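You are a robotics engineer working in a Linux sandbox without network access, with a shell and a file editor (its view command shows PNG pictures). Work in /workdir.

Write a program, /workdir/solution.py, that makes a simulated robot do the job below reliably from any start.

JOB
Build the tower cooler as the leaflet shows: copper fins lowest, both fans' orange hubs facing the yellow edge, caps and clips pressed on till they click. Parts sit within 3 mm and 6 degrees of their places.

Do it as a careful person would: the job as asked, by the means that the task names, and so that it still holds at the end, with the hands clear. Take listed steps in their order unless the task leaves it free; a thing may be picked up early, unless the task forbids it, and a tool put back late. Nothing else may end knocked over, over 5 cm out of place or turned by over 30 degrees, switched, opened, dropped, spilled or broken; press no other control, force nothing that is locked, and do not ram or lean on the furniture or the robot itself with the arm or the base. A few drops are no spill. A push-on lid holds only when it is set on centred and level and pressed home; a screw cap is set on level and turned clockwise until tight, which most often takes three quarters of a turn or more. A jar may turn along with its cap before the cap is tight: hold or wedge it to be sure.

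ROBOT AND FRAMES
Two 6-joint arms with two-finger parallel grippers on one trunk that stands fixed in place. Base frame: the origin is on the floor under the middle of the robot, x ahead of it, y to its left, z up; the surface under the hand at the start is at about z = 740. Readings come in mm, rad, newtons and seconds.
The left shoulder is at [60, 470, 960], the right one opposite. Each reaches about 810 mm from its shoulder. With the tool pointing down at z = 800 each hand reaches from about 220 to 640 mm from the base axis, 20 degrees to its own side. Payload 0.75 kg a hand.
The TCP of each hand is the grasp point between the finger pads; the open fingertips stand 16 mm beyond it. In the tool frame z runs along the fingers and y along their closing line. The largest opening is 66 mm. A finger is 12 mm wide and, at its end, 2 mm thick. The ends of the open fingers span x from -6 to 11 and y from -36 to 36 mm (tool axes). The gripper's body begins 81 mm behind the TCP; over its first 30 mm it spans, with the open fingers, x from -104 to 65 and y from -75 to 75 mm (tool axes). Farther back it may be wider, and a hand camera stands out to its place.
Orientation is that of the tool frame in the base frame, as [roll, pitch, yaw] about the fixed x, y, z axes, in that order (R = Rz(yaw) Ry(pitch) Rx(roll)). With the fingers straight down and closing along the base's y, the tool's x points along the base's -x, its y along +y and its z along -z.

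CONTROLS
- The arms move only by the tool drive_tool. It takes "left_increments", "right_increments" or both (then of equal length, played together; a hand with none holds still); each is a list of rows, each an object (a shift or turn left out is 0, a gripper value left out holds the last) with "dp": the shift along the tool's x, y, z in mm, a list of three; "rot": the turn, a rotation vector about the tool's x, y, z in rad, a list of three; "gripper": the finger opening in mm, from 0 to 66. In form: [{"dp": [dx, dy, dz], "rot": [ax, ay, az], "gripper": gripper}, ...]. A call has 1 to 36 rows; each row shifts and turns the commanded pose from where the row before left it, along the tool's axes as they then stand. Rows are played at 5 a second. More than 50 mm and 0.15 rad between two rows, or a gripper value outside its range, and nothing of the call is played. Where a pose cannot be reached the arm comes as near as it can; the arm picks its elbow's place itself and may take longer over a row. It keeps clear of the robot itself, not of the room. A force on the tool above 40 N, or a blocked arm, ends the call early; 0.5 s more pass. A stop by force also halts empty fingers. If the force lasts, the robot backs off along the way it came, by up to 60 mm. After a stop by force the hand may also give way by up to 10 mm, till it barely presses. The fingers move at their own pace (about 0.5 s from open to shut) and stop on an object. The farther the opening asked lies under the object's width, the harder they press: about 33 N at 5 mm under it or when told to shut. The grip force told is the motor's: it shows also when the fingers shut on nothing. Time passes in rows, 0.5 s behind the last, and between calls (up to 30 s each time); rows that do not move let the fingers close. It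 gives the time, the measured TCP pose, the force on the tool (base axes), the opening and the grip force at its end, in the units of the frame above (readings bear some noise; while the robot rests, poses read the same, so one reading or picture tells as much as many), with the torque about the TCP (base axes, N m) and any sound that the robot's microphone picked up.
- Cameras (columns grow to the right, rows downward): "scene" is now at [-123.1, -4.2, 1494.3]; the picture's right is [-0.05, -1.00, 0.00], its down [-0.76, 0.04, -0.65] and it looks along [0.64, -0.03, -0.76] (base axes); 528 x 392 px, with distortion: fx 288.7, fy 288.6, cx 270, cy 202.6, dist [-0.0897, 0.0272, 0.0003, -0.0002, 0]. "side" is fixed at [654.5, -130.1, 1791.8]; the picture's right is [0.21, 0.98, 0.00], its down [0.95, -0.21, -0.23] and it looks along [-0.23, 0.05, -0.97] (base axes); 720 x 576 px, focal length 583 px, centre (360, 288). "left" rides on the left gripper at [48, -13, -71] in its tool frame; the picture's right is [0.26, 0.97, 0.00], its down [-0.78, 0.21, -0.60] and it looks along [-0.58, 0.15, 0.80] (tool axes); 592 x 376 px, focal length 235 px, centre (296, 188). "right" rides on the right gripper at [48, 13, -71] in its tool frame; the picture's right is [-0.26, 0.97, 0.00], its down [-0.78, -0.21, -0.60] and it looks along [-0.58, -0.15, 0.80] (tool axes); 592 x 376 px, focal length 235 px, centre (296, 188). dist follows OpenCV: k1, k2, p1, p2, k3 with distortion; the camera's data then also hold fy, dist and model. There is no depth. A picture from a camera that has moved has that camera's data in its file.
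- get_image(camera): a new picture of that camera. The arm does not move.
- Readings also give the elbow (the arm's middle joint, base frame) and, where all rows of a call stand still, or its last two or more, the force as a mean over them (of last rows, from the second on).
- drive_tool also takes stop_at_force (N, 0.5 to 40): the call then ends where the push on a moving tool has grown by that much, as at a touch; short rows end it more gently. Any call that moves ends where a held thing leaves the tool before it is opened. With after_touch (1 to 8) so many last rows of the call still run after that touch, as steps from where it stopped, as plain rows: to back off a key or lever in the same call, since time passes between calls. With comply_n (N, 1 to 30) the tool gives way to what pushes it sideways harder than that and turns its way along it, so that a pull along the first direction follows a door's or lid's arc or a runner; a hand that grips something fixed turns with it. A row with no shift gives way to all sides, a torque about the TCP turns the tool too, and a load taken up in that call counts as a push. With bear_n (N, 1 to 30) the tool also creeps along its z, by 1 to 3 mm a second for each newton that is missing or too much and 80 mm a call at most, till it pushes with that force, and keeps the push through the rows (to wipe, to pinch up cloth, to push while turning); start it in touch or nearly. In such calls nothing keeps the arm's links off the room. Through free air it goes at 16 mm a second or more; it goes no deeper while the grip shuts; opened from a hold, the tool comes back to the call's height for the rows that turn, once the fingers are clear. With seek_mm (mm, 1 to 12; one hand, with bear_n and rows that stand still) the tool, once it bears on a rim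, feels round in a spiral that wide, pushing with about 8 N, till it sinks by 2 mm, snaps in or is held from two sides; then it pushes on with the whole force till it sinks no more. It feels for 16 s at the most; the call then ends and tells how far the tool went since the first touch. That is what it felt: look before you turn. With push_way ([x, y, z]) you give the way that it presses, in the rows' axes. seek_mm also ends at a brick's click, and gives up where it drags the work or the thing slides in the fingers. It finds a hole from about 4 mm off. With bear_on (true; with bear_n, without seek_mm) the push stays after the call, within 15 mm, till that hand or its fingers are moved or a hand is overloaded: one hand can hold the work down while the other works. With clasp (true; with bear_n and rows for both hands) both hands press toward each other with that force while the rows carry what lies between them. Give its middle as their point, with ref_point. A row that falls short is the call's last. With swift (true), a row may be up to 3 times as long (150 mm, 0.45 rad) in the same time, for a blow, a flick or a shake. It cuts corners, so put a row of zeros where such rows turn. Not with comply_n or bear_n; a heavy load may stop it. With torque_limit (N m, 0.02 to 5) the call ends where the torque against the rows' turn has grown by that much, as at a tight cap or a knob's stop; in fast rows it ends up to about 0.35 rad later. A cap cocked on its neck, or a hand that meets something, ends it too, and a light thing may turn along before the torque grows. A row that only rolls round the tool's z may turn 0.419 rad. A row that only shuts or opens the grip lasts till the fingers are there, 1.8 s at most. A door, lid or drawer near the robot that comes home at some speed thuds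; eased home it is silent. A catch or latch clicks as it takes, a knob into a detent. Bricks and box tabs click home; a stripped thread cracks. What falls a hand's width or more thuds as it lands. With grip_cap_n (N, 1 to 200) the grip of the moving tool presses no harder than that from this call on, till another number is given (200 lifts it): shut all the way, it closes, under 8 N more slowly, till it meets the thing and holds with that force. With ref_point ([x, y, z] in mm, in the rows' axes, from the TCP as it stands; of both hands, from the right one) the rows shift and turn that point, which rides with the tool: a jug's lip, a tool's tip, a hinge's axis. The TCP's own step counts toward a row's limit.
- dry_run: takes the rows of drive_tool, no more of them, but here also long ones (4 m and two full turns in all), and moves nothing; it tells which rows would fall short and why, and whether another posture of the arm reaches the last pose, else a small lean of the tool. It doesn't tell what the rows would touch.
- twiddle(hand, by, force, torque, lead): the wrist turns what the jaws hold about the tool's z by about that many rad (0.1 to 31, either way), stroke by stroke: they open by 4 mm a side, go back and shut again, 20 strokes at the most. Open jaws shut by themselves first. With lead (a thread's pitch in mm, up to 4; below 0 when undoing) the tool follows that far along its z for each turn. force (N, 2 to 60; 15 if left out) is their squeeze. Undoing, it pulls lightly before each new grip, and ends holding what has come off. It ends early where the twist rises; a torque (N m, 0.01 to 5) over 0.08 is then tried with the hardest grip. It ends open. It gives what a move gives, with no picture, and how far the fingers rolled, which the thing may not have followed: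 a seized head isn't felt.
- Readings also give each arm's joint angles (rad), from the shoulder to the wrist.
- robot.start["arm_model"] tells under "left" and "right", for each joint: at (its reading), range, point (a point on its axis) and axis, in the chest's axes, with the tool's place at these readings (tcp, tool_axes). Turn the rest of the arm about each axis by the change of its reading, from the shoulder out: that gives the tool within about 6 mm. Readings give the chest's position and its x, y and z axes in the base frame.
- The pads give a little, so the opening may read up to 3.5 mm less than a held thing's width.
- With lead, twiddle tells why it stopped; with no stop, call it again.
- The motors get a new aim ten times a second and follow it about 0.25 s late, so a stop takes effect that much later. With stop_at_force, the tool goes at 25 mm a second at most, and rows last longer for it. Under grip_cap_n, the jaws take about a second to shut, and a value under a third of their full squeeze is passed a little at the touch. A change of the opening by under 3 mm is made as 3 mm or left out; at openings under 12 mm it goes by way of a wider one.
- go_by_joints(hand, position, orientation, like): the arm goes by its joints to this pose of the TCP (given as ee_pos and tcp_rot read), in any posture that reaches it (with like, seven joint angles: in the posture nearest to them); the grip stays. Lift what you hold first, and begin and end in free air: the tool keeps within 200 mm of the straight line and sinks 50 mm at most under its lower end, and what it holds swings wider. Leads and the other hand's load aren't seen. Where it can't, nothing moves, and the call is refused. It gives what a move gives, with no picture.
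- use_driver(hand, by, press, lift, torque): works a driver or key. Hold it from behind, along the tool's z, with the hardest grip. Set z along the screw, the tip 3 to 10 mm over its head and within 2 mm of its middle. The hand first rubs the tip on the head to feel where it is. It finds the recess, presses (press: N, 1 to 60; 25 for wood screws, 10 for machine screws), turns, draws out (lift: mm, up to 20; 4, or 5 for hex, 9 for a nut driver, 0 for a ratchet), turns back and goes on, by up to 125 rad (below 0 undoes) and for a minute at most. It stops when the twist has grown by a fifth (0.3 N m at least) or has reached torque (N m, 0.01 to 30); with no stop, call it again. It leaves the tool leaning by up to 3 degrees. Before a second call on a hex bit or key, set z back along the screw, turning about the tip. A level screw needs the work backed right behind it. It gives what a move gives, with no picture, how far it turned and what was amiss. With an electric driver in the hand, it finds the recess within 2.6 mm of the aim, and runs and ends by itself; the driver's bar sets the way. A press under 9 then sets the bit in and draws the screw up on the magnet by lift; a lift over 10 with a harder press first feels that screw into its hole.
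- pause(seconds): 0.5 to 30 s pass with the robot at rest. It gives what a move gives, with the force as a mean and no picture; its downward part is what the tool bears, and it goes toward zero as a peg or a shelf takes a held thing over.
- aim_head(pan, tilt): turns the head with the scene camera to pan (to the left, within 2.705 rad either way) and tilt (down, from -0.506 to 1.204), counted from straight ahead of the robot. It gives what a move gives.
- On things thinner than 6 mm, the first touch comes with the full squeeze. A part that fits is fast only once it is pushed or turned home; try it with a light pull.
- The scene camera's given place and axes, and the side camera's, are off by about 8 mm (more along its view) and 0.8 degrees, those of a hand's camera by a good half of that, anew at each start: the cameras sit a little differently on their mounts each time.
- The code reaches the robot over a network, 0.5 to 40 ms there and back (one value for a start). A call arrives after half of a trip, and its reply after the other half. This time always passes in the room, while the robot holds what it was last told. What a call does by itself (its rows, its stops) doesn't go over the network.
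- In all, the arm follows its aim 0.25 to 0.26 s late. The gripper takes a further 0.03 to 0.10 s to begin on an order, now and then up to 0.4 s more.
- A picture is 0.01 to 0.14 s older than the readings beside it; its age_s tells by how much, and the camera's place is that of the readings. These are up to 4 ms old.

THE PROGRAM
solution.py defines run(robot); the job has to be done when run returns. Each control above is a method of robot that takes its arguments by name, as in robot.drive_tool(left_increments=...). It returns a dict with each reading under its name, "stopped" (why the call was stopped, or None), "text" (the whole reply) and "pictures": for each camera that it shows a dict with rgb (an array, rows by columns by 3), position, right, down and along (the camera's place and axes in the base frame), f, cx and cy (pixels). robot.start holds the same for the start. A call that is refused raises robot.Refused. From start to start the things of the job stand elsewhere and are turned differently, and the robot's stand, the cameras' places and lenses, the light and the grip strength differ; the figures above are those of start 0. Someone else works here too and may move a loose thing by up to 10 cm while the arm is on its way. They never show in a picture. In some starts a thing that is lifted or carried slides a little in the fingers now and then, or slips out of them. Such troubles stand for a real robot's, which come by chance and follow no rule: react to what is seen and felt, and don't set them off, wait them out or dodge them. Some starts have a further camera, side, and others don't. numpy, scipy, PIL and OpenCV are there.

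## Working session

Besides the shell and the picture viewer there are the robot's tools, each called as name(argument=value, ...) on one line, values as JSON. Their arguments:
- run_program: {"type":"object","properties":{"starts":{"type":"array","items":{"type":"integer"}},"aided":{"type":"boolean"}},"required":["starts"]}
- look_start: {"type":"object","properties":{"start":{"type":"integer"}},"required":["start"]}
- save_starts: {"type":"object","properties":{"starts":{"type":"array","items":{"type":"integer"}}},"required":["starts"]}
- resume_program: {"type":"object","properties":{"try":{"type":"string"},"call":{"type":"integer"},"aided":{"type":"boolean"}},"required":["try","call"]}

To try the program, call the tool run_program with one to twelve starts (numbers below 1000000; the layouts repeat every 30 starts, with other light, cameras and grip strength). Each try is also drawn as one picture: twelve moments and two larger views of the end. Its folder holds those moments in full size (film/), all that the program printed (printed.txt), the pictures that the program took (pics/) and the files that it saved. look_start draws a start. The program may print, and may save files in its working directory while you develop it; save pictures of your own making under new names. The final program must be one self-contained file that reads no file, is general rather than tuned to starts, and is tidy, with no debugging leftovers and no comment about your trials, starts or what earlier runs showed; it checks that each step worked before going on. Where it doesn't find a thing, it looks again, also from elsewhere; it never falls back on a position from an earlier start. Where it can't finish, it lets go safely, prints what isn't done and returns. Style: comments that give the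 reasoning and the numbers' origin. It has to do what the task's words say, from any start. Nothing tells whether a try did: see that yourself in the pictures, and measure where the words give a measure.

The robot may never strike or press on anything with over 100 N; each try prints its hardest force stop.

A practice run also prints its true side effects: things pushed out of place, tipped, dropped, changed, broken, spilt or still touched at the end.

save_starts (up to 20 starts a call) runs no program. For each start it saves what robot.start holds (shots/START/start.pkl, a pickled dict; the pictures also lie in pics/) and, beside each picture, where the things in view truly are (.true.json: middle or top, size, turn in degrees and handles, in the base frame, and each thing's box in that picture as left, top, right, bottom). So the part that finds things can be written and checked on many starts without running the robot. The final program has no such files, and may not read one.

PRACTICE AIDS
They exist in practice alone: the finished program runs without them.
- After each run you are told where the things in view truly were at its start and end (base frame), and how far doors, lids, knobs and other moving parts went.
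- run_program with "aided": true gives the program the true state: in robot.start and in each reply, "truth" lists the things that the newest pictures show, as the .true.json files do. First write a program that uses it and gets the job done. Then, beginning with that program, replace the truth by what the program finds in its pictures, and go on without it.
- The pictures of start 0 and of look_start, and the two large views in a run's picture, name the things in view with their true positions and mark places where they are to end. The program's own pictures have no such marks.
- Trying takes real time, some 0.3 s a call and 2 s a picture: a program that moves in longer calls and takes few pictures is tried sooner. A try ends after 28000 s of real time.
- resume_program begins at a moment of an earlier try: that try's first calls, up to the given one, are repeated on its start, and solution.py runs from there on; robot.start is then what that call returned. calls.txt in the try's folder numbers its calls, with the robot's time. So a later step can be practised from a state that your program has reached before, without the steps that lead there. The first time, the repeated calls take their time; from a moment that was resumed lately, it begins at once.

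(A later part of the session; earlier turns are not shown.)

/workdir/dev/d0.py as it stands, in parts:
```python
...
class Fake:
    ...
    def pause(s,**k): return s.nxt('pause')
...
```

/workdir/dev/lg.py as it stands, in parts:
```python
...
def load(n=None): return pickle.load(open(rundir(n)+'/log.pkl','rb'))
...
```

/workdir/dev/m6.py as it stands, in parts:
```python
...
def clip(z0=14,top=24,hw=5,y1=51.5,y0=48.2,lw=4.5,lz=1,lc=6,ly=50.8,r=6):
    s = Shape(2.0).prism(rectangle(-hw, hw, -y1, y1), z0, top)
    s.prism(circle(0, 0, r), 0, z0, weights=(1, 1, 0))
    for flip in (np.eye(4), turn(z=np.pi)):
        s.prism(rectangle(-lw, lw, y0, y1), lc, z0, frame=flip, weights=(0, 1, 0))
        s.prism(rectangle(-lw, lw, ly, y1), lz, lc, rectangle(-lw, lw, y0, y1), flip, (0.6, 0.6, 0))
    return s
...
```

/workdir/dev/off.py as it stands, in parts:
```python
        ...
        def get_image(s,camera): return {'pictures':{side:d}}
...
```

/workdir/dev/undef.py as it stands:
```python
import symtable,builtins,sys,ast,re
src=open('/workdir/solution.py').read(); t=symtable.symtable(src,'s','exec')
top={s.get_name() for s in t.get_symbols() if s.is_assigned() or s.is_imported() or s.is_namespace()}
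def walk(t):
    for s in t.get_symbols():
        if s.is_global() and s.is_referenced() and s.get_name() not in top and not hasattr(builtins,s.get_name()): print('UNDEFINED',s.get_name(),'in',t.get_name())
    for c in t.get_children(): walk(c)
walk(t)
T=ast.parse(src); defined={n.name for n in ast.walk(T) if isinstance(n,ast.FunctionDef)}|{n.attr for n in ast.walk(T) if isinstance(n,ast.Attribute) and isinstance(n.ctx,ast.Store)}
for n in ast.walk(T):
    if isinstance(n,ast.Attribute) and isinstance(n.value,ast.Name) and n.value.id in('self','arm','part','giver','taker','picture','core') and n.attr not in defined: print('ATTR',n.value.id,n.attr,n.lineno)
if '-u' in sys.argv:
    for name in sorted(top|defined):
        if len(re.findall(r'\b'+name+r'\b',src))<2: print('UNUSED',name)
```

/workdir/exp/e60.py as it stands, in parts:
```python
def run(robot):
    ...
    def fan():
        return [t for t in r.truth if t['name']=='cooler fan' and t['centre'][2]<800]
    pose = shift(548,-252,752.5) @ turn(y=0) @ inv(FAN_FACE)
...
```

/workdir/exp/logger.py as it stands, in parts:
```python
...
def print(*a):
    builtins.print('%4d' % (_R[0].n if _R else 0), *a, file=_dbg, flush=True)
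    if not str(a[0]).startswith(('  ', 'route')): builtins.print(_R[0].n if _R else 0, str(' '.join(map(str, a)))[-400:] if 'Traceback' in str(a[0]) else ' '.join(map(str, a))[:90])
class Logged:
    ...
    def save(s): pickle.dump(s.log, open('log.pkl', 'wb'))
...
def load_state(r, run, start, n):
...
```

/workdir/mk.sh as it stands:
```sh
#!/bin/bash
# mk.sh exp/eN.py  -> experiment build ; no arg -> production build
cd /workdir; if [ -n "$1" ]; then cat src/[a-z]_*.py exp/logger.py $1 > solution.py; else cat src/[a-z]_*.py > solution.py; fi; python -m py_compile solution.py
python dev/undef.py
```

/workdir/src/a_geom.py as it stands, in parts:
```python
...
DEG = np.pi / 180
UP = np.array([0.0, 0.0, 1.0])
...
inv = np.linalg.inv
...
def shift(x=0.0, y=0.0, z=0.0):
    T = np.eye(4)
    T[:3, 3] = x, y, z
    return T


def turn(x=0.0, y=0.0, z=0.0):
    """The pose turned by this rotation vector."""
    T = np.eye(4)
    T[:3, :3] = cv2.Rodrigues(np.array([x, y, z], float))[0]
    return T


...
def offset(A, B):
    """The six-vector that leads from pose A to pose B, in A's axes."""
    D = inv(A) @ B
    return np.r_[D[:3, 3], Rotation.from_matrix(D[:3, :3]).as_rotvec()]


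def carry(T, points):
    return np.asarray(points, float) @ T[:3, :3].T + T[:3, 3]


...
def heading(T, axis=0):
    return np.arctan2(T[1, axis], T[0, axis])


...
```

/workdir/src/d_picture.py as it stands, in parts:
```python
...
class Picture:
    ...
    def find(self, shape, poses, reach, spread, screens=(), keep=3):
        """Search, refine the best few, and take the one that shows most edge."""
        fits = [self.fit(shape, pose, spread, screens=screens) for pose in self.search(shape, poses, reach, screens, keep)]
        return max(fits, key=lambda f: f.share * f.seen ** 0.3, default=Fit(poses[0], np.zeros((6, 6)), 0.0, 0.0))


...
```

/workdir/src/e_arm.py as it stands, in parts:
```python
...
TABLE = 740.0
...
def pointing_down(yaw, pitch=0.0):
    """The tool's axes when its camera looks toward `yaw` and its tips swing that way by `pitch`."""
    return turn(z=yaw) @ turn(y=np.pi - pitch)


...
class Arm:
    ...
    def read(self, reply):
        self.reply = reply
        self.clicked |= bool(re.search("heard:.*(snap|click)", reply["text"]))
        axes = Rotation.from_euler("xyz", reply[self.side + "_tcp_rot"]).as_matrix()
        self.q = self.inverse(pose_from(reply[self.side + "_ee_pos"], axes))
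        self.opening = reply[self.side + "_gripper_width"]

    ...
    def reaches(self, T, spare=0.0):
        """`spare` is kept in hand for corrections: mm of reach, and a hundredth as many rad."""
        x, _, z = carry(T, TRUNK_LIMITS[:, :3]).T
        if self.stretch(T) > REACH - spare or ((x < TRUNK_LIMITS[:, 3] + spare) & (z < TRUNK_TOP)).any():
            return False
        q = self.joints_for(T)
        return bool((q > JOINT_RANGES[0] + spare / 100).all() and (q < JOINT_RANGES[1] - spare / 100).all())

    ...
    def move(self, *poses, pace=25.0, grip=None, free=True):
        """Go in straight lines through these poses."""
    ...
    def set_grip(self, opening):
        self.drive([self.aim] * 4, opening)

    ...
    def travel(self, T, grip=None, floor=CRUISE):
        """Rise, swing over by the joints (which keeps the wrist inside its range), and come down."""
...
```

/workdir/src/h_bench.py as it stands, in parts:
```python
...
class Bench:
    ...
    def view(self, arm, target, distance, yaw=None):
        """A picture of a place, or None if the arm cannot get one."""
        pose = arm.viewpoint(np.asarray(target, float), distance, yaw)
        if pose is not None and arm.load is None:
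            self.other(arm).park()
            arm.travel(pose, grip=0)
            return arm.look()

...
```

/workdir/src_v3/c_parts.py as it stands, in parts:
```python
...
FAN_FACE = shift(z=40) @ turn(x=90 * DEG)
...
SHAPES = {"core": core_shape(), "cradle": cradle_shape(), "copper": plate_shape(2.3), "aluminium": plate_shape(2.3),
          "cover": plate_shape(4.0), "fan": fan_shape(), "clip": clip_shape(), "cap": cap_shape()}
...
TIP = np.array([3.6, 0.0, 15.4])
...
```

```bash
cd /workdir && cat > exp/e61.py <<'E'
def run(robot):
    r = Logged(robot); b = load_state(r, 27, 21, 752); a = b.arms[1]
    def fan():
        return [(t['centre'], t['yaw'], t['tilt']) for t in r.truth if t['name']=='cooler fan' and t['centre'][2]<800]
    pose = shift(548,-252,752.5) @ turn(y=0) @ inv(FAN_FACE)
    def refit(pose):
        pic = b.view(a, carry(pose, FAN_FACE[:3,3]), 230)
        c = carry(pose, FAN_FACE[:3,3])
        fits = [pic.find(SHAPES['fan'], [shift(*c) @ turn(z=k*DEG) @ inv(FAN_FACE) for k in range(0,90,6)], 30, np.diag(np.array([10,1.5,10,.004,.1,.004])**-2.), [])]
        f = fits[0]; print('fit', round(f.share,2), carry(f.pose, FAN_FACE[:3,3]), heading(f.pose)/DEG, fan()); return f.pose
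    try:
        pose = refit(pose); C = pose @ FAN_FACE; c = C[:3,3]; yaw = heading(pose)
        d = np.array([np.cos(yaw), np.sin(yaw), 0]); R = pointing_down(yaw, 30*DEG); corner = TIP + (-5, 0, 0)
        edge = c*(1,1,0) + TABLE*UP + 40*d
        def tool(x, z): return shift(*edge + x*d + z*UP) @ R @ shift(*-corner)
        h = 17; L = np.hypot(80, h); dl = np.arctan2(h, 80)
        a.travel(tool(-90, 50), grip=50); a.move(tool(-90, h+5)); a.move(tool(-88, h), pace=8); a.move(tool(-76, h), pace=5, free=False); r.get_image(camera='right'); print('touch', fan())
        for lo, hi in ((0, 15), (15, 30), (30, 45), (45, 60), (60, 75), (75, 90)):
            poses = []
            for th in np.linspace(lo, hi, 4)[1:]:
                slide = 4 + 40*min(th, 35)/35; l = L - 4*np.clip((th-30)/15, 0, 1)
                poses.append(tool(slide - l*np.cos(th*DEG+dl), l*np.sin(th*DEG+dl)))
            a.move(*poses, pace=6, free=False); r.get_image(camera='right'); print('th', hi, (a.pose-poses[-1])[:3,3], fan())
        a.move(shift(z=30)@a.pose, pace=6); r.get_image(camera='right'); print('end', fan())
    except Exception: print(traceback.format_exc())
    r.save()
E
./mk.sh exp/e61.py; cat src/f_sight.py
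```

```text
# ======================================================================================
# Sighting parts anywhere in a picture: colours propose, edges decide.
# ======================================================================================
MAT = np.array([83.0, 142.0, 148.0])    # the mat's usual colour serves as the white balance


@functools.lru_cache(1)
def colours(picture):
    """Masks by name.  Hue is in degrees, saturation runs to 1 and value to 255."""
    def split(rgb):
        h, s, v = cv2.split(cv2.cvtColor(rgb, cv2.COLOR_RGB2HSV))
        return h, s, v, (h > 165) & (h < 200) & (s > 0.3) & (v > 50) & (picture.blind == 0)

    rgb = picture.image
    mat = split(rgb)[3]
    if mat.sum() > 1500:
        rgb = (rgb * MAT / np.median(rgb[mat], axis=0)).astype(np.float32)
    h, s, v, mat = split(rgb)
    warmth = (rgb[..., 0] - rgb[..., 2]) / (v + 1)
    copper = (h >= 11) & (h < 34) & (s > 0.38) & (v > 45)
    dark = (v < 55) | ((v < 110) & (s < 0.3))
    return {"mat": mat, "copper": copper, "dark": dark, "frame": dark | copper,
            "red": ((h > 340) | (h < 11)) & (s > 0.35) & (v > 45),
            "yellow": (h > 38) & (h < 75) & (s > 0.42) & (v > 110),
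            "blue": (h > 208) & (h < 245) & (s > 0.42) & (v > 55),
            "pale": (v > 125) & (s < 0.25) & (warmth < 0.1)}


def ring(x, y, z):
    points = lattice(np.linspace(-x, x, 6), np.linspace(-y, y, 5), z)
    return points[(np.abs(points[:, 0]) == x) | (np.abs(points[:, 1]) == y)]


def plate_paint(colour):
    return [(colour, True, lattice((-34, -25, -8, 8, 25, 34), (-16, -5, 5, 16), PLATE)), (colour, False, ring(47, 29, 4))]


# For each kind: (colour, whether it must be there or must not, points in the part's frame).
PAINT = {
    "copper": plate_paint("copper"), "aluminium": plate_paint("pale"), "cover": plate_paint("blue"),
    "cradle": [("pale", True, lattice((-38, -10, 10, 38), (-45, -18, 18, 45), 17)), ("pale", False, ring(53, 60, 11))],
    "core": [("copper", True, lattice((-32, 0, 32), (-13, 13), BLOCK_TOP)),
             ("yellow", True, lattice(np.linspace(-54, 54, 7), -51.5, 16)),
             ("dark", True, lattice((-57, 57), (-38, 34, 47), 16))],
    "fan": [("frame", True, np.vstack([lattice((-35, -18, 0, 18, 35), (-8, 8), 78), lattice((-35, 35), (-8, 8), (4, 14, 66))])),
            ("frame", False, np.vstack([ring(46, 18, 82), ring(46, 18, 0)]))],
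    "clip": [("red", True, np.vstack([lattice(0, np.linspace(-47, 47, 7), 20), lattice(0, 0, (4, 8, 12))])),
             ("red", False, np.vstack([lattice(0, (-45, -25, 0, 25, 45), 33), lattice(0, (-30, -18, 18, 30), 6)]))]}
# How each kind is found lying: packs lie on pegs in a tray, a clip on its side, where the
# socket props it up by 6 degrees.  Each is (pose, turn after which it looks the same).
RESTS = {"copper": (shift(z=TABLE + 15), np.pi), "aluminium": (shift(z=TABLE + 15), np.pi),
         "cover": (shift(z=TABLE), np.pi), "cradle": (shift(z=TABLE), np.pi), "core": (shift(z=TABLE), 2 * np.pi),
         "fan": (shift(z=TABLE), np.pi), "clip": (shift(z=TABLE + 10) @ turn(y=96 * DEG), 2 * np.pi)}
# The least share of edges and agreement of colours at which a sighting is believed.
PROOF = {"core": (0.66, 0.7), "cradle": (0.73, 0.72), "copper": (0.76, 0.8), "aluminium": (0.75, 0.82),
         "cover": (0.75, 0.8), "fan": (0.65, 0.7), "clip": (0.64, 0.82)}
BENCH = lattice(np.arange(170, 800, 4), np.arange(-640, 520, 4), 0)


def painted(picture, patches, pose, slides=np.zeros((1, 3))):
    """For each slide of the pose, how well each patch agrees; what is out of sight counts half."""
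    scores = []
    for colour, wanted, points in patches:
        pixels = picture.project(carry(pose, points) + slides[:, None])
        scores.append(np.where(picture.shows(pixels), picture.at(colours(picture)[colour], pixels) == wanted, 0.5).mean(1))
    return np.array(scores)


def proposals(picture, kind, rest, period, least):
    """Poses on the bench at which the colours look like this kind, best first."""
    patches, found = PAINT[kind], []
    colour, _, points = patches[0]
    pixels = picture.project(BENCH + (0, 0, carry(rest, points)[0, 2]))
    seeds = BENCH[picture.shows(pixels) & picture.at(cv2.dilate(colours(picture)[colour].astype(np.uint8), np.ones((3, 3))) > 0, pixels)]
    for yaw in np.arange(0, period - 0.01, 10 * DEG):
        pose = turn(z=yaw) @ rest
        middle = shift(*-carry(pose, points).mean(0)[:2]) @ pose
        slides = seeds[painted(picture, [(colour, True, points[::3])], middle, seeds)[0] > 0.65]
        scores = painted(picture, patches, middle, slides)
        good = (scores[0] > 0.7) & (scores.min(0) > 0.45) & (scores.mean(0) > least)
        found += [(score, slide, middle) for score, slide in zip(scores.mean(0)[good], slides[good])]
    found.sort(key=lambda item: -item[0])
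    kept = []
    for score, slide, middle in found:
        if len(kept) < 7 and all(norm(slide - other) > 24 for other, _ in kept):
            kept.append((slide, shift(*slide) @ middle))
    return [pose for _, pose in kept]


def turned(pose, angle, about=(0, 0, 0)):
    """The pose turned about the vertical through one of its points."""
    pivot = carry(pose, about)
    return shift(*pivot) @ turn(z=angle) @ shift(*-pivot) @ pose


def parts_in(picture, kinds=PROOF, tumbled=False):
    """(kind, fit) for every part of these kinds that the picture shows well.  What has tumbled
    may lie higher or lower than usual, or lean on something."""
    found = []
    for kind in kinds:
        shape, (least_share, least_paint) = SHAPES[kind], PROOF[kind]
        spread = (8, 15, 8, 0.15, 0.15, 0.15) if kind == "clip" else (15, 15, 8, 0.03, 0.03, 0.15)
        tilts = [np.eye(4)]
        if tumbled:
            spread, least_paint = (15, 15, 15, 0.25, 0.25, 0.25), least_paint - 0.08
            tilts += [turn(x=0.3), turn(x=-0.3), turn(y=0.25), turn(y=-0.25)]
        for pose in proposals(picture, kind, *RESTS[kind], least_paint - 0.04):
            fit = picture.find(shape, [turned(pose, a * DEG) @ tilt for a in (-8, 0, 8) for tilt in tilts], 7, spread, keep=1 + len(tilts))
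            if tumbled:
                fit = picture.fit(shape, fit.pose, spread)
            in_view = fit.seen / picture.edges_of(shape, fit.pose, whole=True)[:, 13].sum()
            if fit.share > least_share and in_view > 0.55 and painted(picture, PAINT[kind], fit.pose).mean() > least_paint:
                found.append((kind, fit))
    found.sort(key=lambda item: -item[1].share)
    return [(kind, fit) for i, (kind, fit) in enumerate(found)
            if not any(kind == k and norm(f.pose[:3, 3] - fit.pose[:3, 3]) < 22 for k, f in found[:i])]


def caps_in(picture):
    """Fits for the pale blobs of a cap's size.  Each pins down only the line of sight."""
    pale = colours(picture)["pale"].astype(np.uint8)
    count, labels, stats, middles = cv2.connectedComponentsWithStats(pale)
    thickness = cv2.distanceTransform(pale, cv2.DIST_L2, 5)
    found = []
    for i in np.flatnonzero(stats[1:, cv2.CC_STAT_AREA] > 10) + 1:
        x, y, w, h, area = stats[i]
        place = picture.on_plane(middles[i], TABLE + 12)
        sight = place - picture.eye
        scale = sight @ picture.camera[:3, 2] / picture.focal                 # mm per pixel
        size = area * scale ** 2 * (unit(sight) @ picture.camera[:3, 2])      # a cap shows 113 to 180 square mm
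        radius = thickness[y:y + h, x:x + w][labels[y:y + h, x:x + w] == i].max() * scale
        if (65 < size < 300 and radius > 3.8 and area > 0.5 * w * h and picture.shows(np.array([[x, y], [x + w, y + h]])).all()
                and (place[:2] > BENCH[0, :2]).all() and (place[:2] < BENCH[-1, :2]).all()):
            info = np.zeros((6, 6))
            info[:3, :3] = (np.eye(3) - np.outer(unit(sight), unit(sight))) / (1.0 + scale) ** 2
            found.append(("cap", Fit(shift(*place - 10 * UP), info, 0.8, 1.0)))
    return found


def tilt_of(pose):
    """Degrees: 0 for what is upright, 90 for what lies on its side, 180 for what is upside down."""
    return 90 * round(lean(pose) / (90 * DEG))


def cap_at(place, tilt, yaw=0.0):
    """The pose of a cap with its middle at this place."""
    return shift(*place) @ turn(z=yaw) @ turn(y=tilt * DEG) @ shift(z=-6)


def on_mat(kind, tilt):
    """How a part rests on the mat, upright or with this tilt."""
    if kind == "cap":
        return cap_at((0, 0, TABLE + 6), tilt)
    return shift(z=TABLE + 7.7) @ turn(y=96 * DEG) if kind == "clip" and tilt else shift(z=TABLE)


def cap_merit(picture, fit):
    """From above, a cap on its side is nearly a square.  But its highlights run along its
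    axis, and its open end is dark."""
    pose, eye = fit.pose, carry(inv(fit.pose), picture.eye) - (0, 0, 6)
    facing = unit(eye)[2]
    grey = picture.image.sum(2)
    side = carry(pose, 6 * unit(eye * (1, 1, 0)) + lattice((-2, 0, 2), (-2, 0, 2), (3, 5, 7, 9)))
    axis = unit(picture.project(side[0] + pose[:3, 2]) - picture.project(side[0]))
    slopes = np.stack([picture.at(slope, picture.project(side)).sum(1) for slope in picture.slopes], 1)
    stripes = 1 - 2 * ((slopes @ axis) ** 2).sum() / ((slopes ** 2).sum() + 1) if abs(facing) < 0.7 else 0.0
    end = 12.3 * (facing > 0)
    centre = picture.at(grey, picture.project(carry(pose, lattice((-1, 1), (-1, 1), end)))).mean()
    rim = picture.at(grey, picture.project(carry(pose, np.c_[circle(0, 0, 4.4), np.full(20, end)]))).mean()
    hole = np.clip((0.85 - centre / (rim + 1)) / 0.15, -1, 1) if abs(facing) > 0.4 else 0.0
    return fit.share + 0.12 * min(stripes, 0.3) - 0.1 * np.sign(facing) * hole


def cap_near(picture, expected, reach):
    """The fit of a cap near the expected one, however it lies."""
    shape, place, fits = SHAPES["cap"], carry(expected, (0, 0, 6)), []
    yaw = heading(expected, 1) - np.pi / 2
    for tilt, turns in ((0, 1), (180, 1), (90, 12)):
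        spread = (8, 8, 8, 0.3 if tilt == 90 else 0.01, 0.01, 0.01)
        for pose in picture.search(shape, [cap_at(place, tilt, yaw + k * np.pi / 6) for k in range(turns)], reach, keep=1 + turns):
            fits.append(picture.fit(shape, pose, spread, (2.5, 1.5, 1.2)))
    fit = max(fits, key=lambda fit: cap_merit(picture, fit) + 0.06 * (fit.pose[:3, 2] @ expected[:3, 2] > 0.8))
    # So small a thing tells its distance badly, but it rests as expected, on the mat, or on a plate 8 mm thick.
    pixel, tilt, yaw = picture.project(carry(fit.pose, (0, 0, 6))), tilt_of(fit.pose), heading(fit.pose, 1) - np.pi / 2
    spread = (0.3, 5, 5, 0.1, 0.01, 0.01) if tilt == 90 else (5, 5, 0.3, 0.01, 0.01, 0.01)
    fits = [picture.fit(shape, cap_at(picture.on_plane(pixel, z), tilt, yaw), spread, (1.5, 1.2)) for z in (place[2], TABLE + 6, TABLE + 14)]
    print("   heights", [round(fit.share, 2) for fit in fits], round(place[2] - TABLE - 6))
    return max(fits, key=lambda fit: fit.share + 0.04 * (fit is fits[0]))


def hub_vote(picture, pose):
    """Positive if this fan's orange hub is on its -y face, negative if on the other; 0 if the
    picture cannot tell."""
    eye = carry(inv(pose), picture.eye) - (0, 0, 40)
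    side = np.sign(eye[1])
    facing = (abs(eye[1]) - 12.5) / norm(eye)
    pixels = picture.project(carry(pose, lattice((-5, 0, 5), 12 * side, (35, 40, 45))))
    if facing < 0.15 or not picture.shows(pixels).all():
        return 0.0
    orange = picture.at(colours(picture)["copper"], pixels).mean()
    return -side * facing * (2 * orange - 0.5)
```

resume_program(try="runs/027_start21", call=752, aided=true)

```text
start 21: the program ran to its end; ended at 1140 s after 22 calls; force stops 0; side effects: none; picture: runs/029_start21/film.png
truly, at the start (base frame, mm): cooler core middle [512.0, 26.0, 796.0], turned -74.0 degrees; fan cradle middle [462.0, -128.0, 751.0], turned 4.0 degrees; copper fin pack middle [508.0, 200.0, 759.0], turned -103.0 degrees; copper fin pack middle [605.0, 289.0, 759.0], turned -103.0 degrees; aluminium fin pack middle [459.0, 322.0, 759.0], turned -103.0 degrees; aluminium fin pack middle [581.0, 184.0, 759.0], turned -103.0 degrees; aluminium fin pack middle [435.0, 217.0, 759.0], turned -103.0 degrees; aluminium fin pack middle [532.0, 306.0, 759.0], turned -103.0 degrees; top cover middle [595.0, -173.0, 744.0], turned -8.0 degrees; cooler fan middle [603.0, -257.0, 780.0], turned 41.0 degrees; cooler fan middle [701.0, -300.0, 780.0], turned -156.0 degrees; pipe cap middle [409.0, -49.0, 746.0], turned -126.0 degrees; pipe cap middle [313.0, -107.0, 746.0], turned -12.0 degrees; pipe cap middle [631.0, -120.0, 746.0], turned 91.0 degrees; pipe cap middle [534.0, -276.0, 746.0], turned -143.0 degrees; fan clip middle [597.0, -387.0, 746.0], turned -165.0 degrees
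truly, at the end (base frame, mm): cooler core middle [339.0, -3.0, 796.0], turned -7.0 degrees; fan cradle middle [339.0, -3.0, 779.0], turned -7.0 degrees; copper fin pack middle [339.0, -3.0, 788.0], turned -7.0 degrees; copper fin pack middle [339.0, -3.0, 797.0], turned -7.0 degrees; aluminium fin pack middle [339.0, -3.0, 814.0], turned -8.0 degrees; aluminium fin pack middle [339.0, -3.0, 830.0], turned -7.0 degrees; aluminium fin pack middle [339.0, -3.0, 805.0], turned -7.0 degrees; aluminium fin pack middle [339.0, -3.0, 822.0], turned -7.0 degrees; top cover middle [338.0, -3.0, 839.0], turned -7.0 degrees; cooler fan middle [334.0, -39.0, 817.0], turned -7.0 degrees; cooler fan middle [561.0, -252.0, 752.0], turned -91.0 degrees; pipe cap middle [320.0, -13.0, 850.0], turned -167.0 degrees; pipe cap middle [323.0, 11.0, 850.0], turned 12.0 degrees; pipe cap middle [357.0, 7.0, 850.0], turned 119.0 degrees; pipe cap middle [354.0, -17.0, 850.0], turned -103.0 degrees; fan clip middle [597.0, -387.0, 746.0], turned -165.0 degrees
755 fit 0.75 [ 545.65 -258.99  750.9 ] -1.1526613234312493 [([548.0, -252.0, 752.0], -90.0, 90
760 touch [([553.0, -252.0, 752.0], -91.0, 90)]
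762 th 15 [-0.05  0.46  0.34] [([561.0, -252.0, 752.0], -91.0, 90)]
764 th 30 [-1.28  0.79  0.06] [([561.0, -252.0, 752.0], -91.0, 90)]
766 th 45 [-1.02  0.73 -0.46] [([561.0, -252.0, 752.0], -91.0, 90)]
768 th 60 [-1.53  0.66 -0.19] [([561.0, -252.0, 752.0], -91.0, 90)]
770 th 75 [-2.15  0.85 -0.74] [([561.0, -252.0, 752.0], -91.0, 90)]
772 th 90 [-1.28  0.38 -0.33] [([561.0, -252.0, 752.0], -91.0, 90)]
774 end [([561.0, -252.0, 752.0], -91.0, 90)]
```

```bash
cd /workdir && cat > exp/e62.py <<'E'
def run(robot):
    r = Logged(robot); b = load_state(r, 27, 21, 752); a = b.arms[1]
    def fan():
        return [(t['centre'], t['yaw'], t['tilt']) for t in r.truth if t['name']=='cooler fan' and t['centre'][2]<800]
    pose = shift(548,-252,752.5) @ turn(y=0) @ inv(FAN_FACE)
    def refit(pose):
        pic = b.view(a, carry(pose, FAN_FACE[:3,3]), 230)
        c = carry(pose, FAN_FACE[:3,3])
        fits = [pic.find(SHAPES['fan'], [shift(*c) @ turn(z=k*DEG) @ inv(FAN_FACE) for k in range(0,90,6)], 30, np.diag(np.array([10,1.5,10,.004,.1,.004])**-2.), [])]
        f = fits[0]; print('fit', round(f.share,2), carry(f.pose, FAN_FACE[:3,3]), heading(f.pose)/DEG, fan()); return f.pose
    try:
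        pose = refit(pose); C = pose @ FAN_FACE; c = C[:3,3]; yaw = heading(pose)
        # frame E: origin at the pivot edge on the mat, x along the edge (outward), y from the edge back toward the raised side
        E = shift(*c*(1,1,0) + TABLE*UP) @ turn(z=yaw) @ shift(y=-40)
        def tool(th, w, depth=13, press=0, up=0):
            al = np.arcsin(depth/w)
            return shift(z=up) @ E @ turn(x=th*DEG) @ shift(0, 80, 25-depth) @ turn(x=-al) @ shift(y=-w/2) @ shift(z=-press) @ pointing_down(0, 10*DEG) @ shift(*-TIP)
        print('reach', [a.reaches(tool(th, 56)) for th in range(0, 91, 15)])
        a.travel(tool(0, 56, up=35), grip=66); a.move(tool(0, 56, up=8)); a.move(tool(0, 56, press=4), pace=4, free=False); r.get_image(camera='right'); print('touch', fan())
        a.set_grip(58); r.get_image(camera='right'); print('shut', a.opening, fan())
        for lo, hi, w in ((0, 10, 55), (10, 25, 52), (25, 40, 49), (40, 55, 46), (55, 70, 43), (70, 84, 40)):
            poses = [tool(th, w, press=5) for th in np.linspace(lo, hi, 4)[1:]]
            a.move(*poses, pace=20, free=False, grip=w); r.get_image(camera='right'); print('th', hi, (a.pose-poses[-1])[:3,3], a.opening, fan())
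        a.set_grip(60); a.move(a.pose@shift(z=-40), pace=6); r.get_image(camera='right'); print('end', fan())
    except Exception: print(traceback.format_exc())
    r.save()
E
./mk.sh exp/e62.py
```

```text
(no output)
```

resume_program(try="runs/027_start21", call=752, aided=true)

```text
start 21: the program ran to its end; ended at 1141 s after 24 calls; force stops 0; side effects: none; picture: runs/030_start21/film.png
truly, at the start (base frame, mm): cooler core middle [512.0, 26.0, 796.0], turned -74.0 degrees; fan cradle middle [462.0, -128.0, 751.0], turned 4.0 degrees; copper fin pack middle [508.0, 200.0, 759.0], turned -103.0 degrees; copper fin pack middle [605.0, 289.0, 759.0], turned -103.0 degrees; aluminium fin pack middle [459.0, 322.0, 759.0], turned -103.0 degrees; aluminium fin pack middle [581.0, 184.0, 759.0], turned -103.0 degrees; aluminium fin pack middle [435.0, 217.0, 759.0], turned -103.0 degrees; aluminium fin pack middle [532.0, 306.0, 759.0], turned -103.0 degrees; top cover middle [595.0, -173.0, 744.0], turned -8.0 degrees; cooler fan middle [603.0, -257.0, 780.0], turned 41.0 degrees; cooler fan middle [701.0, -300.0, 780.0], turned -156.0 degrees; pipe cap middle [409.0, -49.0, 746.0], turned -126.0 degrees; pipe cap middle [313.0, -107.0, 746.0], turned -12.0 degrees; pipe cap middle [631.0, -120.0, 746.0], turned 91.0 degrees; pipe cap middle [534.0, -276.0, 746.0], turned -143.0 degrees; fan clip middle [597.0, -387.0, 746.0], turned -165.0 degrees
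truly, at the end (base frame, mm): cooler core middle [339.0, -3.0, 796.0], turned -7.0 degrees; fan cradle middle [339.0, -3.0, 779.0], turned -7.0 degrees; copper fin pack middle [339.0, -3.0, 788.0], turned -7.0 degrees; copper fin pack middle [339.0, -3.0, 797.0], turned -7.0 degrees; aluminium fin pack middle [339.0, -3.0, 814.0], turned -8.0 degrees; aluminium fin pack middle [339.0, -3.0, 830.0], turned -7.0 degrees; aluminium fin pack middle [339.0, -3.0, 805.0], turned -7.0 degrees; aluminium fin pack middle [339.0, -3.0, 822.0], turned -7.0 degrees; top cover middle [338.0, -3.0, 839.0], turned -7.0 degrees; cooler fan middle [334.0, -39.0, 817.0], turned -7.0 degrees; cooler fan middle [548.0, -254.0, 752.0], turned -90.0 degrees; pipe cap middle [320.0, -13.0, 850.0], turned -167.0 degrees; pipe cap middle [323.0, 11.0, 850.0], turned 12.0 degrees; pipe cap middle [357.0, 7.0, 850.0], turned 119.0 degrees; pipe cap middle [354.0, -17.0, 850.0], turned -103.0 degrees; fan clip middle [597.0, -387.0, 746.0], turned -165.0 degrees
755 fit 0.75 [ 545.64 -258.9   750.65] -1.0608021093767261 [([548.0, -252.0, 752.0], -90.0, 90
755 reach [True, True, True, True, True, True, True]
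759 touch [([548.0, -252.0, 752.0], -90.0, 90)]
761 shut 60.5 [([548.0, -252.0, 752.0], -90.0, 90)]
763 th 10 [1.29 3.07 1.48] 55.4 [([549.0, -253.0, 752.0], -91.0, 90)]
765 th 25 [-1.16  2.21 -2.67] 52.4 [([548.0, -254.0, 752.0], -90.0, 90)]
767 th 40 [-0.57  1.14 -2.75] 49.5 [([548.0, -254.0, 752.0], -90.0, 90)]
769 th 55 [ 0.45  1.14 -0.99] 46.5 [([548.0, -254.0, 752.0], -90.0, 90)]
771 th 70 [ 0.24  1.27 -1.16] 43.5 [([548.0, -254.0, 752.0], -90.0, 90)]
773 th 84 [ 0.57  1.01 -1.47] 40.5 [([548.0, -254.0, 752.0], -90.0, 90)]
776 end [([548.0, -254.0, 752.0], -90.0, 90)]
```

```bash
cd /workdir && python - <<'E'
import pickle,numpy as np,cv2
L=pickle.load(open('/workdir/runs/030_start21/log.pkl','rb')); ims=[]
for e in L:
    o=e['out']
    if e['name']=='drive_tool': print(e['n'],o['right_ee_pos'],o['right_force'],o['right_gripper_width'],o['right_grasp_force'])
    if e['name']=='get_image' and e['n'] in (759,761,763,765):
        ims.append(cv2.imdecode(np.frombuffer(o['pictures']['right']['rgb'],np.uint8),1)[:,:,::-1])
cv2.imwrite('v/a.png',np.vstack([np.hstack(ims[:2]),np.hstack(ims[2:])]))
E
```

```text
753 [274.1, -509.1, 961.9] [1.5, 0.8, 0.1] 0.0 25.2
754 [551.3, -246.8, 901.6] [-4.4, -2.3, -1.3] 0.0 25.4
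756 [546.7, -238.3, 809.0] [0.6, 0.1, 0.7] 65.8 0.1
757 [546.2, -238.0, 781.1] [0.4, 0.5, 1.2] 65.8 0.0
758 [546.0, -239.1, 772.3] [-3.0, 0.0, 7.0] 66.0 0.3
760 [546.6, -240.4, 772.3] [-1.4, -0.9, 8.3] 60.5 8.6
762 [548.6, -241.8, 780.6] [3.4, 3.3, -0.2] 55.4 0.7
764 [548.8, -253.4, 791.2] [3.9, 1.8, -1.4] 52.4 0.0
766 [552.2, -269.1, 802.8] [3.6, 1.4, -2.0] 49.5 0.0
768 [555.7, -286.6, 812.2] [0.2, 0.1, 2.1] 46.5 0.1
770 [557.5, -305.4, 815.1] [0.4, -0.4, 0.5] 43.5 0.0
772 [559.1, -323.6, 813.4] [-3.7, 0.1, 1.5] 40.5 0.1
774 [560.6, -323.7, 814.4] [-1.0, 0.9, 1.8] 60.5 0.1
775 [552.9, -357.7, 828.5] [3.0, 0.3, -2.7] 60.5 0.0
```

View /workdir/v/a.png

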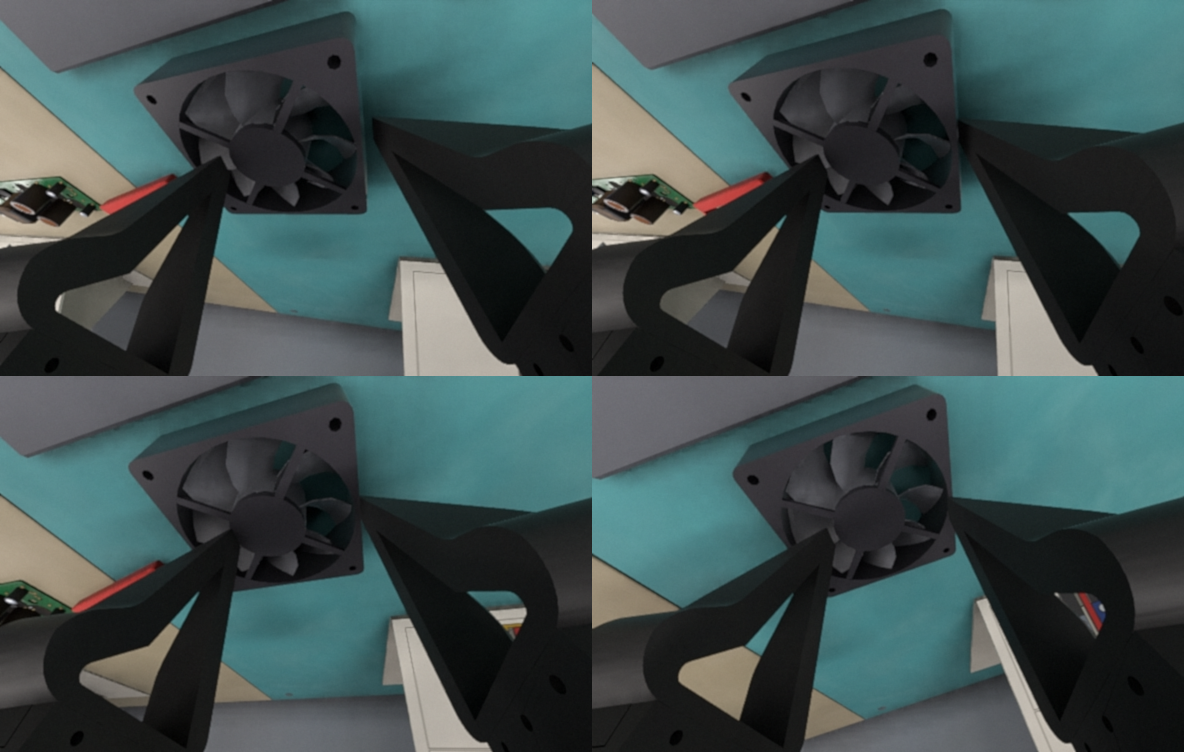

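```bash
cd /workdir && cat > exp/e63.py <<'E'
def run(robot):
    r = Logged(robot); b = load_state(r, 27, 21, 752); a = b.arms[1]
    def fan():
        r.get_image(camera='right'); return [(t['centre'], t['yaw']) for t in r.truth if t['name']=='cooler fan' and t['centre'][2]<800][0]
    pose = shift(548,-252,752.5) @ turn(y=0) @ inv(FAN_FACE)
    def refit(pose):
        c = np.array(fan()[0]) if 0 else carry(pose, FAN_FACE[:3,3]); pic = b.view(a, c, 230)
        f = pic.find(SHAPES['fan'], [shift(*c[:2], 752.5) @ turn(z=k*DEG) @ inv(FAN_FACE) for k in range(-45,45,6)], 50, np.diag(np.array([10,1.5,10,.004,.1,.004])**-2.), [])
        return f.pose
    try:
      for name, w, depth, press, slide, sgn in (('B', 62, 12, 8, 1.0, 1), ('A', 66, 12, 0, 1.5, -1), ('C', 28, 18, 4, 0, 1), ('D', 60, 12, 9, 0, -1)):
        pose = refit(pose); C = pose @ FAN_FACE; c = C[:3,3]; yaw = heading(pose)
        E = shift(*c*(1,1,0) + TABLE*UP) @ turn(z=yaw) @ shift(y=-40*sgn)
        al = np.arcsin(depth/w) if name != 'A' else 30*DEG
        def tool(th, press=0, up=0, back=0):
            return shift(z=up) @ E @ shift(y=-sgn*(slide*min(th, 35) - back)) @ turn(x=sgn*th*DEG) @ shift(0, 80*sgn, 25-depth) @ turn(x=-al*sgn) @ shift(y=-w/2*sgn) @ shift(z=-press) @ pointing_down(0, 10*DEG) @ shift(*-TIP)
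        a.travel(tool(0, up=35, back=2), grip=min(66, w+3)); a.move(tool(0, up=8, back=2)); a.move(tool(0, press, back=2), pace=4, free=False)
        if name in 'CD':
            r.drive_tool(right_increments=[{'dp':[0,0,0], 'gripper': 0}]*6, grip_cap_n=5); a.relax if 0 else None; a.read(r.pause(seconds=0.5)); a.grip = 0
        else: a.move(tool(0, press, back=-4), pace=3, free=False)
        print(name, 'start', a.opening, a.reply['right_force'], fan())
        for lo, hi in ((0, 5), (5, 12), (12, 25), (25, 45), (45, 65), (65, 84)):
            poses = [tool(th, press, back=-4*(name in 'AB')) for th in np.linspace(lo, hi, 4)[1:]]
            try: a.move(*poses, pace=12, free=False)
            except Trouble as t: print(t)
            f = fan(); print(name, hi, (a.pose-poses[-1])[:3,3].round(), a.opening, a.reply['right_force'], f[0])
            if hi > 10 and f[0][2] < 754: break
        r.drive_tool(right_increments=[{'dp':[0,0,0], 'gripper': 66}]*3, grip_cap_n=200); a.move(a.pose@shift(z=-40), pace=10)
        if fan()[0][2] > 770: break
    except Exception: print(traceback.format_exc())
    r.save()
E
./mk.sh exp/e63.py
```

```text
(no output)
```

resume_program(try="runs/027_start21", call=752, aided=true)

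```text
start 21: the program ran to its end; ended at 1153 s after 31 calls; force stops 0; side effects: none; picture: runs/031_start21/film.png
truly, at the start (base frame, mm): cooler core middle [512.0, 26.0, 796.0], turned -74.0 degrees; fan cradle middle [462.0, -128.0, 751.0], turned 4.0 degrees; copper fin pack middle [508.0, 200.0, 759.0], turned -103.0 degrees; copper fin pack middle [605.0, 289.0, 759.0], turned -103.0 degrees; aluminium fin pack middle [459.0, 322.0, 759.0], turned -103.0 degrees; aluminium fin pack middle [581.0, 184.0, 759.0], turned -103.0 degrees; aluminium fin pack middle [435.0, 217.0, 759.0], turned -103.0 degrees; aluminium fin pack middle [532.0, 306.0, 759.0], turned -103.0 degrees; top cover middle [595.0, -173.0, 744.0], turned -8.0 degrees; cooler fan middle [603.0, -257.0, 780.0], turned 41.0 degrees; cooler fan middle [701.0, -300.0, 780.0], turned -156.0 degrees; pipe cap middle [409.0, -49.0, 746.0], turned -126.0 degrees; pipe cap middle [313.0, -107.0, 746.0], turned -12.0 degrees; pipe cap middle [631.0, -120.0, 746.0], turned 91.0 degrees; pipe cap middle [534.0, -276.0, 746.0], turned -143.0 degrees; fan clip middle [597.0, -387.0, 746.0], turned -165.0 degrees
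truly, at the end (base frame, mm): cooler core middle [339.0, -3.0, 796.0], turned -7.0 degrees; fan cradle middle [339.0, -3.0, 779.0], turned -7.0 degrees; copper fin pack middle [339.0, -3.0, 788.0], turned -7.0 degrees; copper fin pack middle [339.0, -3.0, 797.0], turned -7.0 degrees; aluminium fin pack middle [339.0, -3.0, 814.0], turned -8.0 degrees; aluminium fin pack middle [339.0, -3.0, 830.0], turned -7.0 degrees; aluminium fin pack middle [339.0, -3.0, 805.0], turned -7.0 degrees; aluminium fin pack middle [339.0, -3.0, 822.0], turned -7.0 degrees; top cover middle [338.0, -3.0, 839.0], turned -7.0 degrees; cooler fan middle [334.0, -39.0, 817.0], turned -7.0 degrees; cooler fan middle [549.0, -236.0, 752.0], turned -92.0 degrees; pipe cap middle [320.0, -13.0, 850.0], turned -167.0 degrees; pipe cap middle [323.0, 11.0, 850.0], turned 12.0 degrees; pipe cap middle [357.0, 7.0, 850.0], turned 119.0 degrees; pipe cap middle [354.0, -17.0, 850.0], turned -103.0 degrees; fan clip middle [597.0, -387.0, 746.0], turned -165.0 degrees
760 B start 65.3 [-0.9, 1.6, 13.4] ([548.0, -252.0, 752.0], -90.0)
762 B 5 [ 1. 12.  7.] 64.4 [3.6, 4.5, 3.4] [548.0, -252.0, 752.0]
764 B 12 [-0. 12.  6.] 64.4 [3.5, 3.5, 1.5] [548.0, -257.0, 752.0]
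774 A start 66.0 [-2.8, -1.9, 1.0] ([548.0, -255.0, 752.0], -90.0)
776 A 5 [-1. -2. -2.] 66.0 [0.6, -0.7, -2.6] [548.0, -246.0, 752.0]
778 A 12 [ 0. -1.  0.] 65.8 [-2.7, -1.9, 1.2] [549.0, -236.0, 752.0]
783 st):
  File "solution.py", line 2436, in run
    a.travel(tool(0, up=35, back=2), grip=min(66, w+3)); a.move(tool(0, up=8, back=2)); a.move(tool(0, press, back=2), pace=4, free=False)
    ~~~~~~~~^^^^^^^^^^^^^^^^^^^^^^^^^^^^^^^^^^^^^^^^^^^
  File "solution.py", line 738, in travel
    raise Trouble("the %s arm cannot reach a pose" % self.side)
<run_path>.Trouble: the right arm cannot reach a pose
```

```bash
cd /workdir && sed -i "s/for name, w, depth, press, slide, sgn in .*/for name, w, depth, press, slide, sgn in (('D', 60, 14, 7, 0, 1), ('C', 28, 19, 4, 0, -1), ('C', 40, 20, 7, 0, -1)):/; s/pointing_down(0, 10\*DEG)/pointing_down(0, (10 if name=='D' else 25)*DEG)/; s/grip_cap_n=5/grip_cap_n=4/" exp/e63.py && ./mk.sh exp/e63.py
```

```text
(no output)
```

resume_program(try="runs/027_start21", call=752, aided=true)

```text
start 21: the program ran to its end; ended at 1184 s after 46 calls; force stops 0; side effects: none; picture: runs/032_start21/film.png
truly, at the start (base frame, mm): cooler core middle [512.0, 26.0, 796.0], turned -74.0 degrees; fan cradle middle [462.0, -128.0, 751.0], turned 4.0 degrees; copper fin pack middle [508.0, 200.0, 759.0], turned -103.0 degrees; copper fin pack middle [605.0, 289.0, 759.0], turned -103.0 degrees; aluminium fin pack middle [459.0, 322.0, 759.0], turned -103.0 degrees; aluminium fin pack middle [581.0, 184.0, 759.0], turned -103.0 degrees; aluminium fin pack middle [435.0, 217.0, 759.0], turned -103.0 degrees; aluminium fin pack middle [532.0, 306.0, 759.0], turned -103.0 degrees; top cover middle [595.0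, -173.0, 744.0], turned -8.0 degrees; cooler fan middle [603.0, -257.0, 780.0], turned 41.0 degrees; cooler fan middle [701.0, -300.0, 780.0], turned -156.0 degrees; pipe cap middle [409.0, -49.0, 746.0], turned -126.0 degrees; pipe cap middle [313.0, -107.0, 746.0], turned -12.0 degrees; pipe cap middle [631.0, -120.0, 746.0], turned 91.0 degrees; pipe cap middle [534.0, -276.0, 746.0], turned -143.0 degrees; fan clip middle [597.0, -387.0, 746.0], turned -165.0 degrees
truly, at the end (base frame, mm): cooler core middle [339.0, -3.0, 796.0], turned -7.0 degrees; fan cradle middle [339.0, -3.0, 779.0], turned -7.0 degrees; copper fin pack middle [339.0, -3.0, 788.0], turned -7.0 degrees; copper fin pack middle [339.0, -3.0, 797.0], turned -7.0 degrees; aluminium fin pack middle [339.0, -3.0, 814.0], turned -8.0 degrees; aluminium fin pack middle [339.0, -3.0, 830.0], turned -7.0 degrees; aluminium fin pack middle [339.0, -3.0, 805.0], turned -7.0 degrees; aluminium fin pack middle [339.0, -3.0, 822.0], turned -7.0 degrees; top cover middle [338.0, -3.0, 839.0], turned -7.0 degrees; cooler fan middle [334.0, -39.0, 817.0], turned -7.0 degrees; cooler fan middle [552.0, -228.0, 752.0], turned -91.0 degrees; pipe cap middle [320.0, -13.0, 850.0], turned -167.0 degrees; pipe cap middle [323.0, 11.0, 850.0], turned 12.0 degrees; pipe cap middle [357.0, 7.0, 850.0], turned 119.0 degrees; pipe cap middle [354.0, -17.0, 850.0], turned -103.0 degrees; fan clip middle [597.0, -387.0, 746.0], turned -165.0 degrees
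761 D start 60.0 [-2.9, -1.4, 9.7] ([549.0, -251.0, 752.0], -91.0)
763 D 5 [2. 4. 6.] 58.2 [3.0, 1.7, 2.1] [550.0, -251.0, 752.0]
765 D 12 [2. 6. 4.] 57.5 [3.8, 2.8, 0.6] [549.0, -252.0, 753.0]
776 C start 28.5 [-1.9, -2.0, 5.4] ([550.0, -251.0, 752.0], -90.0)
778 C 5 [ 3. -5.  3.] 16.3 [-0.9, -1.8, 0.7] [550.0, -247.0, 752.0]
779 the right arm stopped in row 5 (right hand): the held thing left the tool
780 C 12 [ 3. -4.  1.] 0.0 [1.0, -1.6, -0.8] [550.0, -237.0, 752.0]
791 C start 40.9 [-4.1, -1.0, 6.5] ([552.0, -236.0, 752.0], -91.0)
793 C 5 [ 5. -3.  6.] 32.2 [0.2, -1.0, 1.1] [552.0, -233.0, 752.0]
795 C 12 [ 4. -5.  3.] 21.4 [0.4, -1.6, 0.3] [552.0, -229.0, 752.0]
```

```bash
cd /workdir && cat > exp/e64.py <<'E'
def run(robot):
    r = Logged(robot); b = load_state(r, 27, 21, 752); a = b.arms[1]
    def fan():
        r.get_image(camera='right'); return [(t['centre'], t['yaw']) for t in r.truth if t['name']=='cooler fan' and t['centre'][2]<800][0]
    pose = shift(548,-252,752.5) @ turn(y=0) @ inv(FAN_FACE)
    def refit(pose):
        c = carry(pose, FAN_FACE[:3,3]); pic = b.view(a, c, 230)
        f = pic.find(SHAPES['fan'], [shift(*c[:2], 752.5) @ turn(z=k*DEG) @ inv(FAN_FACE) for k in range(-45,45,6)], 50, np.diag(np.array([10,1.5,10,.004,.1,.004])**-2.), [])
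        return f.pose
    try:
      for name, w, depth, press, cap, sgn in (('D8', 63, 11, 7, 8, 1), ('D14', 63, 11, 11, 14, 1), ('D20', 63, 11, 17, 20, 1), ('D8', 63, 11, 12, 8, 1)):
        pose = refit(pose); C = pose @ FAN_FACE; c = C[:3,3]; yaw = heading(pose)
        E = shift(*c*(1,1,0) + TABLE*UP) @ turn(z=yaw) @ shift(y=-40*sgn)
        al = np.arcsin(depth/w)
        def tool(th, press=0, up=0, back=0):
            return shift(z=up) @ E @ shift(y=sgn*back) @ turn(x=sgn*th*DEG) @ shift(0, 80*sgn, 25-depth) @ turn(x=-al*sgn) @ shift(y=-w/2*sgn) @ shift(z=-press) @ pointing_down(0, 0*DEG) @ shift(*-TIP)
        a.travel(tool(0, up=35, back=3), grip=66); a.move(tool(0, up=6, back=3)); a.move(tool(0, up=2, back=-2), pace=4, free=False); a.move(tool(0, press), pace=4, free=False)
        r.drive_tool(right_increments=[{'dp':[0,0,0], 'gripper': 0}]*4, grip_cap_n=cap); a.read(r.pause(seconds=0.5)); a.grip = 0
        print(name, 'start', a.opening, a.reply['right_force'], fan())
        for lo, hi in ((0, 8), (8, 20), (20, 45), (45, 65), (65, 84)):
            poses = [tool(th, press) for th in np.linspace(lo, hi, 4)[1:]]
            try: a.move(*poses, pace=25, free=False)
            except Trouble as t: print(t)
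            f = fan(); print(name, hi, (offset(poses[-1], a.pose)*(1,1,1,57,57,57))[1:4].round(), a.opening, a.reply['right_force'], f[0])
            if hi > 10 and f[0][2] < 754: break
        r.drive_tool(right_increments=[{'dp':[0,0,0], 'gripper': 66}]*3, grip_cap_n=200); a.move(a.pose@shift(z=-40), pace=10)
        if fan()[0][2] > 770: break
    except Exception: print(traceback.format_exc())
    r.save()
E
./mk.sh exp/e64.py
```

```text
(no output)
```

resume_program(try="runs/027_start21", call=752, aided=true)

```text
start 21: the program ran to its end; ended at 1173 s after 41 calls; force stops 0; side effects: none; picture: runs/033_start21/film.png
truly, at the start (base frame, mm): cooler core middle [512.0, 26.0, 796.0], turned -74.0 degrees; fan cradle middle [462.0, -128.0, 751.0], turned 4.0 degrees; copper fin pack middle [508.0, 200.0, 759.0], turned -103.0 degrees; copper fin pack middle [605.0, 289.0, 759.0], turned -103.0 degrees; aluminium fin pack middle [459.0, 322.0, 759.0], turned -103.0 degrees; aluminium fin pack middle [581.0, 184.0, 759.0], turned -103.0 degrees; aluminium fin pack middle [435.0, 217.0, 759.0], turned -103.0 degrees; aluminium fin pack middle [532.0, 306.0, 759.0], turned -103.0 degrees; top cover middle [595.0, -173.0, 744.0], turned -8.0 degrees; cooler fan middle [603.0, -257.0, 780.0], turned 41.0 degrees; cooler fan middle [701.0, -300.0, 780.0], turned -156.0 degrees; pipe cap middle [409.0, -49.0, 746.0], turned -126.0 degrees; pipe cap middle [313.0, -107.0, 746.0], turned -12.0 degrees; pipe cap middle [631.0, -120.0, 746.0], turned 91.0 degrees; pipe cap middle [534.0, -276.0, 746.0], turned -143.0 degrees; fan clip middle [597.0, -387.0, 746.0], turned -165.0 degrees
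truly, at the end (base frame, mm): cooler core middle [339.0, -3.0, 796.0], turned -7.0 degrees; fan cradle middle [339.0, -3.0, 779.0], turned -7.0 degrees; copper fin pack middle [339.0, -3.0, 788.0], turned -7.0 degrees; copper fin pack middle [339.0, -3.0, 797.0], turned -7.0 degrees; aluminium fin pack middle [339.0, -3.0, 814.0], turned -8.0 degrees; aluminium fin pack middle [339.0, -3.0, 830.0], turned -7.0 degrees; aluminium fin pack middle [339.0, -3.0, 805.0], turned -7.0 degrees; aluminium fin pack middle [339.0, -3.0, 822.0], turned -7.0 degrees; top cover middle [338.0, -3.0, 839.0], turned -7.0 degrees; cooler fan middle [334.0, -39.0, 817.0], turned -7.0 degrees; cooler fan middle [555.0, -300.0, 780.0], turned -85.0 degrees; pipe cap middle [320.0, -13.0, 850.0], turned -167.0 degrees; pipe cap middle [323.0, 11.0, 850.0], turned 12.0 degrees; pipe cap middle [357.0, 7.0, 850.0], turned 119.0 degrees; pipe cap middle [354.0, -17.0, 850.0], turned -103.0 degrees; fan clip middle [597.0, -387.0, 746.0], turned -165.0 degrees
762 D8 start 63.7 [-4.8, -1.4, 8.7] ([549.0, -252.0, 752.0], -90.0)
764 D8 8 [ 5. -6. -0.] 55.4 [4.1, 2.3, 2.9] [549.0, -253.0, 754.0]
766 D8 20 [ 6. -6. -0.] 50.8 [-0.2, 1.0, 5.2] [549.0, -258.0, 761.0]
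768 D8 45 [ 2.  2. -0.] 28.3 [-1.3, 0.2, 1.6] [548.0, -256.0, 752.0]
780 D14 start 64.9 [-4.2, -1.1, 12.7] ([550.0, -257.0, 752.0], -89.0)
782 D14 8 [  4. -11.  -0.] 55.7 [0.0, 1.7, 7.2] [550.0, -258.0, 756.0]
784 D14 20 [  6. -10.  -0.] 51.5 [1.4, 0.4, 8.3] [551.0, -262.0, 762.0]
786 D14 45 [  8. -11.  -0.] 47.6 [-4.6, -2.2, 14.7] [553.0, -274.0, 775.0]
788 D14 65 [  8. -11.  -1.] 46.5 [-8.9, -3.4, 14.3] [554.0, -287.0, 781.0]
790 D14 84 [ 12. -11.  -1.] 36.8 [-7.6, -4.2, 14.7] [555.0, -299.0, 781.0]
```

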